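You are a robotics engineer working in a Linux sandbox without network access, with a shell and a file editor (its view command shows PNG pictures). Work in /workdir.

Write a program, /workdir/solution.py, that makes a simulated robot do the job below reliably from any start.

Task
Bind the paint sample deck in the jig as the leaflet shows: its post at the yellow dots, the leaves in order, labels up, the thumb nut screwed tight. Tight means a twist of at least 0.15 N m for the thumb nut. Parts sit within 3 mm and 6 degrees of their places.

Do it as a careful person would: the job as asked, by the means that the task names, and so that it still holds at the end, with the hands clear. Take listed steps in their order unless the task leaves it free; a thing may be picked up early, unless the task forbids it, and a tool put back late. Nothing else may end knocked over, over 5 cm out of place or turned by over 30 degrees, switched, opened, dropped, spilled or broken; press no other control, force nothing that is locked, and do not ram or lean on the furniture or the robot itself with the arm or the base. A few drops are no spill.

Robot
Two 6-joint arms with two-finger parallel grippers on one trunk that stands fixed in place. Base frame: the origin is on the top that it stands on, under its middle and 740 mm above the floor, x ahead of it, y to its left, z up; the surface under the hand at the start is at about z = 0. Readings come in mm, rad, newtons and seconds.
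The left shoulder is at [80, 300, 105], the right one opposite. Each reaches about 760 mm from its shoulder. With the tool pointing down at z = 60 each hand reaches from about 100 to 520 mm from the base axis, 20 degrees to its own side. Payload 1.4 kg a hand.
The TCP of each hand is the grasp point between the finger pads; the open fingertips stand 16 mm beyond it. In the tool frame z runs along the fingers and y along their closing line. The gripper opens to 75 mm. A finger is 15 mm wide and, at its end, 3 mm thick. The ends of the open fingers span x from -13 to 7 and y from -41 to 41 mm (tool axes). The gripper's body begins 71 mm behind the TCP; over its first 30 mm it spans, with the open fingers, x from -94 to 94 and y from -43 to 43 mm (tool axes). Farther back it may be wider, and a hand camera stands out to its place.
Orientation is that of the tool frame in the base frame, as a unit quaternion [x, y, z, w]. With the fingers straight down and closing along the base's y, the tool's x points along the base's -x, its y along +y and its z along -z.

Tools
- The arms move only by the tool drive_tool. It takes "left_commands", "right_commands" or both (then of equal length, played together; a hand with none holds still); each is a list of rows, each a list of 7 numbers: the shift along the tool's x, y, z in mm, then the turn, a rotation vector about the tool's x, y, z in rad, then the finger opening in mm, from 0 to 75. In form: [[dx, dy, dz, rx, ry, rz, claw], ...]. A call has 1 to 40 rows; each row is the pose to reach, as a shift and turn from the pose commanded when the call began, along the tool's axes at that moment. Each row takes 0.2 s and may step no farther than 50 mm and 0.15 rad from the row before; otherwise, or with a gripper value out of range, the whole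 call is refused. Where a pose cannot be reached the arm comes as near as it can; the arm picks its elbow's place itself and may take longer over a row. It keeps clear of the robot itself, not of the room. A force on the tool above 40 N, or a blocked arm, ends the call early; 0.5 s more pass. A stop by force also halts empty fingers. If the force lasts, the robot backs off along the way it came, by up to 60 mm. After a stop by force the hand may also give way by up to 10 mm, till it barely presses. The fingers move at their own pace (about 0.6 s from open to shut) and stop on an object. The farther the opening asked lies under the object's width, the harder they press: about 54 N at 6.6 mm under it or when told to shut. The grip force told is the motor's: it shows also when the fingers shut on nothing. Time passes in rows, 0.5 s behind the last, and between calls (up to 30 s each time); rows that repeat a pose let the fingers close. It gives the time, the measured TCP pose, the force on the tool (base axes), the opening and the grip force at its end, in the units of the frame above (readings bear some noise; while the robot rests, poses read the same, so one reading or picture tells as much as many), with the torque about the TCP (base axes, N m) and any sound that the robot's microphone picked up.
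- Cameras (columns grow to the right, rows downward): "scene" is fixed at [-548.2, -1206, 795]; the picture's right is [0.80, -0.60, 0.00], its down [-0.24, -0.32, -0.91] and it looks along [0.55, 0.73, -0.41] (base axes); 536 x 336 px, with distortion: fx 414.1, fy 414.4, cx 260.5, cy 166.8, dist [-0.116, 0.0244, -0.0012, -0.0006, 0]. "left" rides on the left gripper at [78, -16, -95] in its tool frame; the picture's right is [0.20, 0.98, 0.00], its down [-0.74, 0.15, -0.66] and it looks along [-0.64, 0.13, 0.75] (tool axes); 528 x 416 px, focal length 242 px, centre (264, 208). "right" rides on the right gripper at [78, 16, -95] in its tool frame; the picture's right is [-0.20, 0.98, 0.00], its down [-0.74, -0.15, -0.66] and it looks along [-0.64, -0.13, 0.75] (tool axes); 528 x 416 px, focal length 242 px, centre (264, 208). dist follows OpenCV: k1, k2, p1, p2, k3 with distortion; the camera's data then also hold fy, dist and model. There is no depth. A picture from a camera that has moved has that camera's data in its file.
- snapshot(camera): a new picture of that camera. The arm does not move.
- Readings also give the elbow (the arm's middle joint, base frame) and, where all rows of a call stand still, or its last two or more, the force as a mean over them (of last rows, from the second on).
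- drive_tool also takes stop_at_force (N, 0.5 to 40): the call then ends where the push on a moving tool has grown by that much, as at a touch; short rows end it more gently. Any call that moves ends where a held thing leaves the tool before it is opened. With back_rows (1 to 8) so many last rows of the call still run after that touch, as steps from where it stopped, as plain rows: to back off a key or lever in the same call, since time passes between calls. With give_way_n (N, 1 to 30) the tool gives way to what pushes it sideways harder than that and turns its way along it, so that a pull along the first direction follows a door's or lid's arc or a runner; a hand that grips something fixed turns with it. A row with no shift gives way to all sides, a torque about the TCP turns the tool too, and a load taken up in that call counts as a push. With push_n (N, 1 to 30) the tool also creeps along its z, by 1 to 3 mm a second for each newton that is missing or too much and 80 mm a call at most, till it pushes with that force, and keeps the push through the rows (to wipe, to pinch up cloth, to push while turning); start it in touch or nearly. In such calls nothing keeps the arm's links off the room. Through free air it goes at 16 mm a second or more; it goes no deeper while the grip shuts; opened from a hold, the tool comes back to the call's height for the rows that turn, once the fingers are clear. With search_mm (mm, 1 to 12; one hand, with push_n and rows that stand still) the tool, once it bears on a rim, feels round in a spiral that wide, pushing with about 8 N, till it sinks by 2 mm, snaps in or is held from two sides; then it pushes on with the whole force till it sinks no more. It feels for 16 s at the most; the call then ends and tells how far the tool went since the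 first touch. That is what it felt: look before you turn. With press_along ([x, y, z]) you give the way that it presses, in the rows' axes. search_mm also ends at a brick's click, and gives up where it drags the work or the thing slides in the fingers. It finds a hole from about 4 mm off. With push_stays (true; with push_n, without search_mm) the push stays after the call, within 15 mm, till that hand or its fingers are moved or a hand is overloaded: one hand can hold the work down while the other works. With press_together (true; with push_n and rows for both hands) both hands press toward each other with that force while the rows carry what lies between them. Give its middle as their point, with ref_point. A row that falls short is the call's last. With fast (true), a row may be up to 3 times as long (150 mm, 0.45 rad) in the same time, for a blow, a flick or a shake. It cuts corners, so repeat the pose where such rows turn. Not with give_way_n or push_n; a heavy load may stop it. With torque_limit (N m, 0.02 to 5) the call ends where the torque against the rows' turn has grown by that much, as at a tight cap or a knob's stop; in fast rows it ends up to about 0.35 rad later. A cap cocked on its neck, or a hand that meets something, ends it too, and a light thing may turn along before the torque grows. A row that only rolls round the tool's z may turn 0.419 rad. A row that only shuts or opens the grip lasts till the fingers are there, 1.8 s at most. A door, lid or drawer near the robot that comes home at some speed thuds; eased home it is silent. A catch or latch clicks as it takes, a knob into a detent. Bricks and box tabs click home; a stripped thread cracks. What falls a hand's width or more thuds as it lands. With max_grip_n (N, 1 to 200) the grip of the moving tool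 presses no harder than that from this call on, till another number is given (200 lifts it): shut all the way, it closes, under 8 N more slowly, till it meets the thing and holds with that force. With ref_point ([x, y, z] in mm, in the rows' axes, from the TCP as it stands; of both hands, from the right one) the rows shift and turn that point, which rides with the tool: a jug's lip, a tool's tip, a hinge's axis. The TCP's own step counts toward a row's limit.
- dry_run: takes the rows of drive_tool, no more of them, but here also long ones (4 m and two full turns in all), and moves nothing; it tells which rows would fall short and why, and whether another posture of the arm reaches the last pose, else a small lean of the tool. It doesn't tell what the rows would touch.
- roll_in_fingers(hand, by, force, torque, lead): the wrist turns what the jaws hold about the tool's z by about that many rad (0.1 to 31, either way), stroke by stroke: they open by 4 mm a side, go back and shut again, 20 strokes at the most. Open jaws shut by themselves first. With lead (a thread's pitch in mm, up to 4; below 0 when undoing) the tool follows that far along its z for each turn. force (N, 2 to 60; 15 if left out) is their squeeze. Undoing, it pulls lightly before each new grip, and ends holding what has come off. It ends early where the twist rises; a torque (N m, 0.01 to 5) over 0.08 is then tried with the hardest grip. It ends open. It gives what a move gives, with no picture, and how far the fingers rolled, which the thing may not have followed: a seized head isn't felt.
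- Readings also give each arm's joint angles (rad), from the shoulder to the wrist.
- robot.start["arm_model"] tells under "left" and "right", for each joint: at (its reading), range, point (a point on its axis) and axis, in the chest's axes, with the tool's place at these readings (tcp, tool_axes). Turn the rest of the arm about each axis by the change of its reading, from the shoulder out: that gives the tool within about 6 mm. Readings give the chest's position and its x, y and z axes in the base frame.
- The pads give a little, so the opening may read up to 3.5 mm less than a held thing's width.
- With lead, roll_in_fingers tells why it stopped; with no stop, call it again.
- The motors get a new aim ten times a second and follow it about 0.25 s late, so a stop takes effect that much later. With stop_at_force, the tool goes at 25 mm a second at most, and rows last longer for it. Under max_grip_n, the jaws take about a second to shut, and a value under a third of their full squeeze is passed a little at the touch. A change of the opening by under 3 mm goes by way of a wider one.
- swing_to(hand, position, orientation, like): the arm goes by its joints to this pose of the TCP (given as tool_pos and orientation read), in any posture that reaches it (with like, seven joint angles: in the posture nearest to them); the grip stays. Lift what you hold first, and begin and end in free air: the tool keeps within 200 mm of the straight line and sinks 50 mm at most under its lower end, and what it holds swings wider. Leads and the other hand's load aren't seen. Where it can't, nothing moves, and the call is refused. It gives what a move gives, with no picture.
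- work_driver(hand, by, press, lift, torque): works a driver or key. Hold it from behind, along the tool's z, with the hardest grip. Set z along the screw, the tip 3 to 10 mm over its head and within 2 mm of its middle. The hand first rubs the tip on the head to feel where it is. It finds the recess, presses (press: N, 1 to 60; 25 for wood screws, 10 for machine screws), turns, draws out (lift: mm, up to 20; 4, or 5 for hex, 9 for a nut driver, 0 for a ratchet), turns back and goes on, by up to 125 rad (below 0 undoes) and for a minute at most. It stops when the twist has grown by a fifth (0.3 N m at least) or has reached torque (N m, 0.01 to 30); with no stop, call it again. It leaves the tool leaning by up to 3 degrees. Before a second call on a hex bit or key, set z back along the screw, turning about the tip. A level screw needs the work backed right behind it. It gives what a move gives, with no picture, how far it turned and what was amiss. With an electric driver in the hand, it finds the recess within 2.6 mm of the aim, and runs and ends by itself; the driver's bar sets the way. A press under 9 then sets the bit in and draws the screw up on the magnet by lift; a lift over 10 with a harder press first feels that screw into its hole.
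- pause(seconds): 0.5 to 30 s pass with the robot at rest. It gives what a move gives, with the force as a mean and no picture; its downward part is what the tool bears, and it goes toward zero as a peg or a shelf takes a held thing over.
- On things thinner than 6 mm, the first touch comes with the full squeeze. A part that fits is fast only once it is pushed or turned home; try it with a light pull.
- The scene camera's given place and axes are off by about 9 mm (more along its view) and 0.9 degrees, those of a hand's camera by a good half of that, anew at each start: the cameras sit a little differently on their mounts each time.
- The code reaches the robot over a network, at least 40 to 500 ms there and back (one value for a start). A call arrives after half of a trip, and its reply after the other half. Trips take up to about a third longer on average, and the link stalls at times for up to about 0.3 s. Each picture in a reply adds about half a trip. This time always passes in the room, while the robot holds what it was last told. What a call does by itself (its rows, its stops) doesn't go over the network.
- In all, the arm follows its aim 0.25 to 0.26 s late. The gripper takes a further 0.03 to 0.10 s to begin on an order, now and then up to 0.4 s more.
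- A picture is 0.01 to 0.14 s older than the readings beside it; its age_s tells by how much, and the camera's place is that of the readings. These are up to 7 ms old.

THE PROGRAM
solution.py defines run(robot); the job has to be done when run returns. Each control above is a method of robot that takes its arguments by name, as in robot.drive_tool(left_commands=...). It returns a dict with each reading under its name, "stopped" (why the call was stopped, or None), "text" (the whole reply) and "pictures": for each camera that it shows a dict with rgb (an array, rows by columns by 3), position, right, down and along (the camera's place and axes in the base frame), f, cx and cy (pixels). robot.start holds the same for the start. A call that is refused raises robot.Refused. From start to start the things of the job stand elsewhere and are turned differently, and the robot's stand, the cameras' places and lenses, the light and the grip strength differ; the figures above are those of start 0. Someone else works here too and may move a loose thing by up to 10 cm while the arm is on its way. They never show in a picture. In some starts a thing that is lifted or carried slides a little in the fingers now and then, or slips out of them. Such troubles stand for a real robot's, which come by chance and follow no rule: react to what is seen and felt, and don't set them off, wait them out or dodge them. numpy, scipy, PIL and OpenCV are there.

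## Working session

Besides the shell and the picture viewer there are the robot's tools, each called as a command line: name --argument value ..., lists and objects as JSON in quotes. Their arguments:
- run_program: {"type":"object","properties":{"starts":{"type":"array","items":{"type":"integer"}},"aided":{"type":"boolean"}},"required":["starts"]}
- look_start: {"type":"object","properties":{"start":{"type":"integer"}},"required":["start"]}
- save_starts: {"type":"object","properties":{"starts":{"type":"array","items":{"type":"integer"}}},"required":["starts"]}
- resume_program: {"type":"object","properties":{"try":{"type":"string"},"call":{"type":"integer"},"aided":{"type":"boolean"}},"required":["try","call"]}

Start 0 reads:
time_s: 0.0
left_tool_pos: [396.5, 295.5, 115.8]
left_orientation: [-0.001, 1.0, -0.003, -0.004]
left_wrist_force: [0.1, 0.2, 0.0]
left_wrist_torque: [-0.06, -0.01, -0.01]
left_width: 75.0
left_gripper_force: 0.0
left_joint angles: [0.009, 0.431, 0.0, 1.337, 1.381, 1.564, 0.009]
left_elbow: [190.0, 298.9, 345.0]
right_tool_pos: [398.2, -295.3, 125.0]
right_orientation: [0.0, 1.0, 0.003, -0.004]
right_wrist_force: [0.5, -0.1, 0.6]
right_wrist_torque: [-0.03, 0.0, -0.01]
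right_width: 75.0
right_gripper_force: 0.0
right_joint angles: [0.009, 0.442, 0.0, 1.285, 1.424, 1.564, 0.009]
right_elbow: [192.9, -299.0, 343.9]
chest position: [-0.1, -0.1, 105.0]
chest axes: [[1.0, 0.0, 0.0], [0.0, 1.0, 0.0], [0.0, 0.0, 1.0]]
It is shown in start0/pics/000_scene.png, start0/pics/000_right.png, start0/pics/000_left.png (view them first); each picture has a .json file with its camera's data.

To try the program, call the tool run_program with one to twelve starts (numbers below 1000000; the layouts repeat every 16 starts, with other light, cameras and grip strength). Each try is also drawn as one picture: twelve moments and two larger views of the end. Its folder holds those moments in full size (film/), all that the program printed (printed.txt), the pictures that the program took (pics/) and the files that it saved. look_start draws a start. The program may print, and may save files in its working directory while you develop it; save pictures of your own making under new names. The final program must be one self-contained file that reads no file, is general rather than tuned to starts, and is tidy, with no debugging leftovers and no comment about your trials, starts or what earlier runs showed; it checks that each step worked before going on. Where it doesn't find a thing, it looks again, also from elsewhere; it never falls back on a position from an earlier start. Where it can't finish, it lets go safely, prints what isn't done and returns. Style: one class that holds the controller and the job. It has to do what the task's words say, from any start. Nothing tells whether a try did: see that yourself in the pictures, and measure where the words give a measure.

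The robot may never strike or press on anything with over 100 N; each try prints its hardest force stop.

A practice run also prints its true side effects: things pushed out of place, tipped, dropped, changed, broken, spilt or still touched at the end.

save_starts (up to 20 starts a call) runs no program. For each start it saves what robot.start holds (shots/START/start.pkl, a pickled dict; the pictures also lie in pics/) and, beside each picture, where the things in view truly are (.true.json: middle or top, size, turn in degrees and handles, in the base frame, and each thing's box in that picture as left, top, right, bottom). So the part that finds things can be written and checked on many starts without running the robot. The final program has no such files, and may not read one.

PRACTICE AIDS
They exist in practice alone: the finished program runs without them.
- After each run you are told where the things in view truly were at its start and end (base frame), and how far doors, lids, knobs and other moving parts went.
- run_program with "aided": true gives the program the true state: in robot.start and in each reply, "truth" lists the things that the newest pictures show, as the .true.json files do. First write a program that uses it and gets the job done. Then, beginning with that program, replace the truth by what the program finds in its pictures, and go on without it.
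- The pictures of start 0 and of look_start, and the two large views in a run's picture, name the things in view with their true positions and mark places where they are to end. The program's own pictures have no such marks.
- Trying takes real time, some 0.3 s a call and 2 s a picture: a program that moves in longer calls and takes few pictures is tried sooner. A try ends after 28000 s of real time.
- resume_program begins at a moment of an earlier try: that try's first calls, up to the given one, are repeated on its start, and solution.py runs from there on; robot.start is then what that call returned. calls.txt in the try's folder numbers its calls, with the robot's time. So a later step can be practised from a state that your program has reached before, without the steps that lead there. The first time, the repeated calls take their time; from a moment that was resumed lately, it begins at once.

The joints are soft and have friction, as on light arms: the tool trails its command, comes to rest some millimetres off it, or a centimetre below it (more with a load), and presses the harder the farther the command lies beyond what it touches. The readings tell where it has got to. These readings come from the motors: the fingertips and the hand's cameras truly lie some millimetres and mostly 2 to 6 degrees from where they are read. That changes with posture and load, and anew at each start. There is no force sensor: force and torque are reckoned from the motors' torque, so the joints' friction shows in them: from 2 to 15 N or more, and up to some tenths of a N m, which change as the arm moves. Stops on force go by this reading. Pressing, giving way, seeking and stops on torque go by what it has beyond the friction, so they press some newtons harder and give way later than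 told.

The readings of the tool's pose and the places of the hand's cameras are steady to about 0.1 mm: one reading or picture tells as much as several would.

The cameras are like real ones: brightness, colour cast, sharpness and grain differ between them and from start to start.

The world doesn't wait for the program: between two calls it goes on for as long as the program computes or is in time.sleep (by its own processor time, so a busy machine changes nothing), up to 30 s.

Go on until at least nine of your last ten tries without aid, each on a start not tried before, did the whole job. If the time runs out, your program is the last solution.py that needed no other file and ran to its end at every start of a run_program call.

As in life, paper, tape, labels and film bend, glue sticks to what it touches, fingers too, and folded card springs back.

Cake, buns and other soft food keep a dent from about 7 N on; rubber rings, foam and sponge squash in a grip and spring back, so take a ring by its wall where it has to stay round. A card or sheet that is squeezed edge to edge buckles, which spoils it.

```bash
cd /workdir; ls -laR . | head -50; cat start0/pics/*.json; nproc; free -g; python3 -c "import cv2, scipy, numpy; print(cv2.__version__, scipy.__version__, numpy.__version__)"; pip list 2>/dev/null
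```

```text
.:
total 16
drwxr-xr-x  4 agent agent 4096 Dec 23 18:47 .
drwxr-xr-x 22 root  root  4096 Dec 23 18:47 ..
drwxr-xr-x  2 agent agent 4096 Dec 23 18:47 pics
drwxr-xr-x  3 agent agent 4096 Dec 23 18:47 start0

./pics:
total 8
drwxr-xr-x 2 agent agent 4096 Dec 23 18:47 .
drwxr-xr-x 4 agent agent 4096 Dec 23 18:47 ..

./start0:
total 12
drwxr-xr-x 3 agent agent 4096 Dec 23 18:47 .
drwxr-xr-x 4 agent agent 4096 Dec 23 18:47 ..
drwxr-xr-x 2 agent agent 4096 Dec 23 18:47 pics

./start0/pics:
total 864
drwxr-xr-x 2 agent agent   4096 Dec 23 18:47 .
drwxr-xr-x 3 agent agent   4096 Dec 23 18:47 ..
-rw-r--r-- 1 agent agent    195 Jan  1  1970 000_left.json
-rw-r--r-- 1 agent agent 289247 Jan  1  1970 000_left.png
-rw-r--r-- 1 agent agent    197 Jan  1  1970 000_right.json
-rw-r--r-- 1 agent agent 289346 Jan  1  1970 000_right.png
-rw-r--r-- 1 agent agent    276 Jan  1  1970 000_scene.json
-rw-r--r-- 1 agent agent 281862 Jan  1  1970 000_scene.png
{"position": [319.2, 280.1, 210.8], "right": [-0.2038, 0.979, -0.0056], "down": [0.7432, 0.1584, 0.6501], "along": [0.6373, 0.1284, -0.7598], "f": 241.6, "cx": 264.0, "cy": 208.0, "age_s": 0.021}{"position": [322.2, -279.7, 221.0], "right": [0.2023, 0.9793, 0.0061], "down": [0.7436, -0.1577, 0.6497], "along": [0.6373, -0.1269, -0.7601], "f": 241.6, "cx": 264.0, "cy": 208.0, "age_s": 0.031}{"position": [-548.2, -1206.0, 795.0], "right": [0.7999, -0.6001, 0.0], "down": [-0.2434, -0.3245, -0.914], "along": [0.5485, 0.7312, -0.4056], "f": 414.1, "cx": 260.5, "cy": 166.8, "fy": 414.4, "dist": [-0.116, 0.0244, -0.0012, -0.0006, 0], "model": "radial", "age_s": 0.029}2
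               total        used        free      shared  buff/cache   available
Mem:               3           0           3           0           0           3
Swap:              0           0           0
4.12.0 1.16.1 2.3.5
```

View /workdir/start0/pics/000_scene.png

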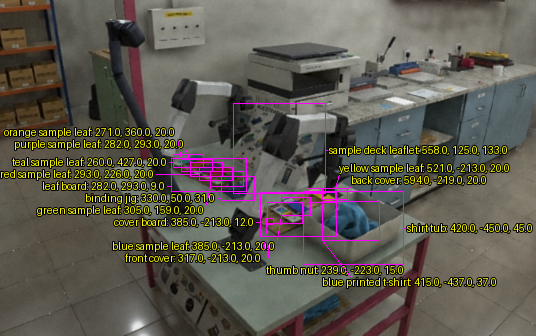

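View /workdir/start0/pics/000_right.png

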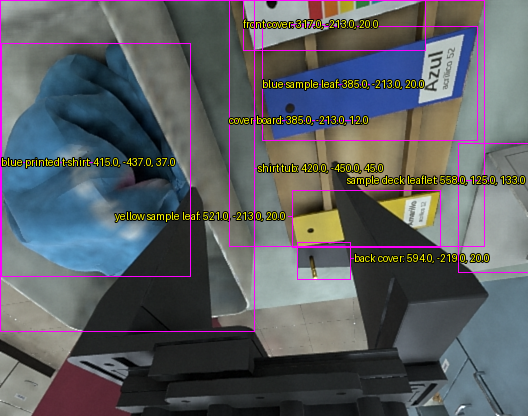

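View /workdir/start0/pics/000_left.png

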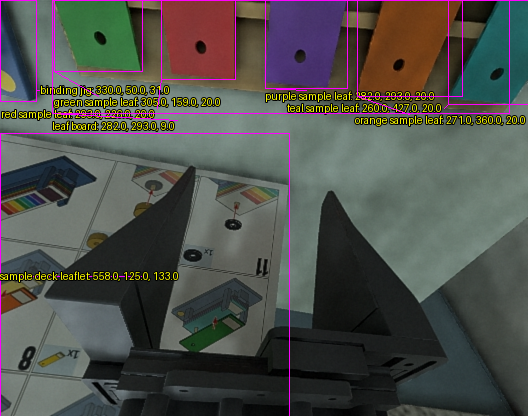

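save_starts --starts '[0,1,2,3,4,5,6,7,8,9,10,11,12,13,14,15]'

```text
shots/0: start.pkl, pics/000_scene.true.json, pics/000_right.true.json, pics/000_left.true.json
shots/1: start.pkl, pics/000_scene.true.json, pics/000_right.true.json, pics/000_left.true.json
shots/2: start.pkl, pics/000_scene.true.json, pics/000_right.true.json, pics/000_left.true.json
shots/3: start.pkl, pics/000_scene.true.json, pics/000_right.true.json, pics/000_left.true.json
shots/4: start.pkl, pics/000_scene.true.json, pics/000_right.true.json, pics/000_left.true.json
shots/5: start.pkl, pics/000_scene.true.json, pics/000_right.true.json, pics/000_left.true.json
shots/6: start.pkl, pics/000_scene.true.json, pics/000_right.true.json, pics/000_left.true.json
shots/7: start.pkl, pics/000_scene.true.json, pics/000_right.true.json, pics/000_left.true.json
shots/8: start.pkl, pics/000_scene.true.json, pics/000_right.true.json, pics/000_left.true.json
shots/9: start.pkl, pics/000_scene.true.json, pics/000_right.true.json, pics/000_left.true.json
shots/10: start.pkl, pics/000_scene.true.json, pics/000_right.true.json, pics/000_left.true.json
shots/11: start.pkl, pics/000_scene.true.json, pics/000_right.true.json, pics/000_left.true.json
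shots/12: start.pkl, pics/000_scene.true.json, pics/000_right.true.json, pics/000_left.true.json
shots/13: start.pkl, pics/000_scene.true.json, pics/000_right.true.json, pics/000_left.true.json
shots/14: start.pkl, pics/000_scene.true.json, pics/000_right.true.json, pics/000_left.true.json
shots/15: start.pkl, pics/000_scene.true.json, pics/000_right.true.json, pics/000_left.true.json
```

look_start --start 1

```text
time_s: 0.0
left_tool_pos: [396.9, 295.2, 119.7]
left_orientation: [0.001, 1.0, -0.004, -0.004]
left_wrist_force: [0.1, 0.1, 0.1]
left_wrist_torque: [-0.02, 0.0, -0.03]
left_width: 75.1
left_gripper_force: 0.0
left_joint angles: [0.009, 0.433, 0.0, 1.319, 1.396, 1.562, 0.009]
left_elbow: [190.9, 299.1, 345.1]
right_tool_pos: [398.5, -295.7, 123.9]
right_orientation: [0.001, 1.0, 0.003, -0.005]
right_wrist_force: [0.4, 1.3, -0.1]
right_wrist_torque: [0.05, -0.02, -0.04]
right_width: 75.1
right_gripper_force: 0.0
right_joint angles: [0.009, 0.445, 0.0, 1.285, 1.422, 1.564, 0.01]
right_elbow: [193.9, -299.0, 343.2]
chest position: [0.1, -0.1, 105.0]
chest axes: [[1.0, 0.0, 0.0], [0.0, 1.0, 0.0], [0.0, 0.0, 1.0]]
pictures: runs/002_start1/pics/000_scene.png, runs/002_start1/pics/000_right.png, runs/002_start1/pics/000_left.png
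```

```bash
cd /workdir; ls shots/0 shots/0/pics; cat shots/0/pics/000_scene.true.json; echo; python3 -c "
import pickle
d=pickle.load(open('shots/0/start.pkl','rb'))
for k,v in d.items():
    if k=='pictures':
        for c,p in v.items(): print(c,{a:(b if a!='rgb' else b.shape) for a,b in p.items()})
    else: print(k,':',v)
"
```

```text
shots/0:
pics
start.pkl

shots/0/pics:
000_left.json
000_left.png
000_left.true.json
000_right.json
000_right.png
000_right.true.json
000_scene.json
000_scene.png
000_scene.true.json
{"time_s": 0.0, "things": [{"name": "binding jig", "centre": [330.0, 50.0, 31.0], "size": [90.0, 190.0, 61.0], "yaw": -90.0, "tilt": 0, "foot_top_z": [0.0, 61.0], "box": [221, 176, 254, 200]}, {"name": "back cover", "centre": [594.0, -219.0, 20.0], "size": [46.0, 150.0, 39.0], "yaw": 169.0, "tilt": 0, "foot_top_z": [0.0, 39.0], "box": [322, 188, 347, 199]}, {"name": "purple sample leaf", "centre": [282.0, 293.0, 20.0], "size": [46.0, 150.0, 3.0], "yaw": -80.0, "tilt": 0, "foot_top_z": [18.0, 21.0], "box": [190, 162, 222, 176]}, {"name": "blue sample leaf", "centre": [385.0, -213.0, 20.0], "size": [46.0, 150.0, 3.0], "yaw": 180.0, "tilt": 0, "foot_top_z": [18.0, 21.0], "box": [281, 197, 310, 215]}, {"name": "teal sample leaf", "centre": [260.0, 427.0, 20.0], "size": [46.0, 150.0, 3.0], "yaw": -80.0, "tilt": 0, "foot_top_z": [18.0, 21.0], "box": [173, 154, 203, 167]}, {"name": "green sample leaf", "centre": [305.0, 159.0, 20.0], "size": [46.0, 150.0, 3.0], "yaw": -80.0, "tilt": 0, "foot_top_z": [18.0, 21.0], "box": [210, 171, 243, 186]}, {"name": "yellow sample leaf", "centre": [521.0, -213.0, 20.0], "size": [46.0, 150.0, 3.0], "yaw": 180.0, "tilt": 0, "foot_top_z": [18.0, 21.0], "box": [307, 188, 335, 202]}, {"name": "orange sample leaf", "centre": [271.0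, 360.0, 20.0], "size": [46.0, 150.0, 3.0], "yaw": -80.0, "tilt": 0, "foot_top_z": [18.0, 21.0], "box": [181, 159, 212, 171]}, {"name": "red sample leaf", "centre": [293.0, 226.0, 20.0], "size": [46.0, 150.0, 3.0], "yaw": -80.0, "tilt": 0, "foot_top_z": [18.0, 21.0], "box": [199, 167, 232, 180]}, {"name": "front cover", "centre": [317.0, -213.0, 20.0], "size": [46.0, 150.0, 3.0], "yaw": 180.0, "tilt": 0, "foot_top_z": [18.0, 21.0], "box": [267, 202, 302, 223]}, {"name": "thumb nut", "centre": [239.0, -223.0, 15.0], "size": [26.0, 26.0, 13.0], "yaw": -122.0, "tilt": 0, "foot_top_z": [8.0, 21.0], "box": [266, 218, 273, 224]}, {"name": "cover board", "centre": [385.0, -213.0, 12.0], "size": [340.0, 170.0, 24.0], "yaw": 180.0, "tilt": 0, "foot_top_z": [0.0, 24.0], "box": [260, 192, 336, 236]}, {"name": "leaf board", "centre": [282.0, 293.0, 9.0], "size": [340.0, 170.0, 18.0], "yaw": -80.0, "tilt": 0, "foot_top_z": [0.0, 18.0], "box": [171, 158, 246, 191]}, {"name": "blue printed t-shirt", "centre": [415.0, -437.0, 37.0], "corners": [[312.0, -391.0, 6.0], [405.0, -541.0, 11.0], [529.0, -462.0, 9.0], [443.0, -355.0, 15.0]], "top_z": 117.0, "own_corners": [[335.0, -445.0, 6.0], [408.0, -429.0, 5.0], [461.0, -537.0, 5.0], [359.0, -367.0, 5.0]], "lies_open": 0.2, "neck": [507.0, -461.0, 6.0], "box": [322, 201, 379, 240]}, {"name": "shirt tub", "centre": [420.0, -450.0, 45.0], "size": [215.0, 275.0, 90.0], "yaw": -90.0, "tilt": 0, "foot_top_z": [0.0, 90.0], "box": [303, 191, 403, 264]}, {"name": "sample deck leaflet", "centre": [558.0, 125.0, 133.0], "size": [420.0, 193.0, 265.0], "yaw": -87.0, "tilt": 0, "foot_top_z": [0.0, 265.0], "box": [233, 103, 325, 193]}]}
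stopped : None
text : time_s: 0.0
left_tool_pos: [396.5, 295.5, 115.8]
left_orientation: [-0.001, 1.0, -0.003, -0.004]
left_wrist_force: [0.1, 0.2, 0.0]
left_wrist_torque: [-0.06, -0.01, -0.01]
left_width: 75.0
left_gripper_force: 0.0
left_joint angles: [0.009, 0.431, 0.0, 1.337, 1.381, 1.564, 0.009]
left_elbow: [190.0, 298.9, 345.0]
right_tool_pos: [398.2, -295.3, 125.0]
right_orientation: [0.0, 1.0, 0.003, -0.004]
right_wrist_force: [0.5, -0.1, 0.6]
right_wrist_torque: [-0.03, 0.0, -0.01]
right_width: 75.0
right_gripper_force: 0.0
right_joint angles: [0.009, 0.442, 0.0, 1.285, 1.424, 1.564, 0.009]
right_elbow: [192.9, -299.0, 343.9]
chest position: [-0.1, -0.1, 105.0]
chest axes: [[1.0, 0.0, 0.0], [0.0, 1.0, 0.0], [0.0, 0.0, 1.0]]
time_s : 0.0
left_tool_pos : [396.5, 295.5, 115.8]
left_orientation : [-0.001, 1.0, -0.003, -0.004]
left_wrist_force : [0.1, 0.2, 0.0]
left_wrist_torque : [-0.06, -0.01, -0.01]
left_width : 75.0
left_gripper_force : 0.0
left_joint angles : [0.009, 0.431, 0.0, 1.337, 1.381, 1.564, 0.009]
left_elbow : [190.0, 298.9, 345.0]
right_tool_pos : [398.2, -295.3, 125.0]
right_orientation : [0.0, 1.0, 0.003, -0.004]
right_wrist_force : [0.5, -0.1, 0.6]
right_wrist_torque : [-0.03, 0.0, -0.01]
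right_width : 75.0
right_gripper_force : 0.0
right_joint angles : [0.009, 0.442, 0.0, 1.285, 1.424, 1.564, 0.009]
right_elbow : [192.9, -299.0, 343.9]
chest position : [-0.1, -0.1, 105.0]
chest axes : [[1.0, 0.0, 0.0], [0.0, 1.0, 0.0], [0.0, 0.0, 1.0]]
scene {'position': array([ -548.2, -1206. ,   795. ]), 'right': array([ 0.7999, -0.6001,  0.    ]), 'down': array([-0.2434, -0.3245, -0.914 ]), 'along': array([ 0.5485,  0.7312, -0.4056]), 'f': 414.1, 'cx': 260.5, 'cy': 166.8, 'fy': 414.4, 'dist': array([-0.116 ,  0.0244, -0.0012, -0.0006,  0.    ]), 'model': 'radial', 'age_s': 0.029, 'rgb': (336, 536, 3)}
right {'position': array([ 322.2, -279.7,  221. ]), 'right': array([0.2023, 0.9793, 0.0061]), 'down': array([ 0.7436, -0.1577,  0.6497]), 'along': array([ 0.6373, -0.1269, -0.7601]), 'f': 241.6, 'cx': 264.0, 'cy': 208.0, 'age_s': 0.031, 'rgb': (416, 528, 3)}
left {'position': array([319.2, 280.1, 210.8]), 'right': array([-0.2038,  0.979 , -0.0056]), 'down': array([0.7432, 0.1584, 0.6501]), 'along': array([ 0.6373,  0.1284, -0.7598]), 'f': 241.6, 'cx': 264.0, 'cy': 208.0, 'age_s': 0.021, 'rgb': (416, 528, 3)}
arm_model : {'left': {'at': [0.00803, 0.4311, 0.0, 1.33727, 1.3809, 1.56312, 0.0089], 'range': [[-2.58309, 3.01942], [-1.53589, 2.05949], [0.0, 0.0], [0.03491, 3.05433], [-1.53589, 1.53589], [0.03491, 3.10669], [-2.05949, 2.05949]], 'point': [[60.0, 300.0, -40.9], [80.0, 299.8, 0.0], [80.0, 299.8, 0.0], [190.3, 298.9, 239.9], [442.3, 296.9, 250.6], [481.2, 296.6, 176.3], [441.5, 296.7, 141.3]], 'axis': [[0.0, 0.0, -1.0], [0.008, 1.0, 0.0], [0.0, 0.0, 0.0], [0.008, 1.0, 0.0], [0.008, 1.0, 0.0], [0.9999, -0.008, -0.0079], [0.0079, 0.0077, 0.9999]], 'slides': [False, False, False, False, False, False, False], 'tcp': [396.4, 295.6, 10.6], 'tool_axes': [[-1.0, -0.0009, 0.0079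], [-0.001, 1.0, -0.0077], [-0.0079, -0.0077, -0.9999]]}, 'right': {'at': [0.0089, 0.44192, 0.0, 1.28386, 1.42454, 1.56347, 0.00838], 'range': [[-2.58309, 3.01942], [-1.53589, 2.05949], [0.0, 0.0], [0.03491, 3.05433], [-1.53589, 1.53589], [0.03491, 3.10669], [-2.05949, 2.05949]], 'point': [[60.0, -300.0, -40.9], [80.0, -299.8, 0.0], [80.0, -299.8, 0.0], [192.9, -298.8, 238.7], [444.2, -296.5, 260.1], [483.1, -296.2, 185.8], [443.3, -296.3, 150.8]], 'axis': [[0.0, 0.0, 1.0], [-0.0089, 1.0, 0.0], [0.0, 0.0, 0.0], [-0.0089, 1.0, 0.0], [-0.0089, 1.0, 0.0], [-0.9999, -0.0089, 0.0087], [-0.0087, 0.0073, -0.9999]], 'slides': [False, False, False, False, False, False, False], 'tcp': [398.1, -295.4, 20.2], 'tool_axes': [[-1.0, -0.0006, 0.0087], [-0.0005, 1.0, 0.0073], [-0.0087, 0.0073, -0.9999]]}}
```

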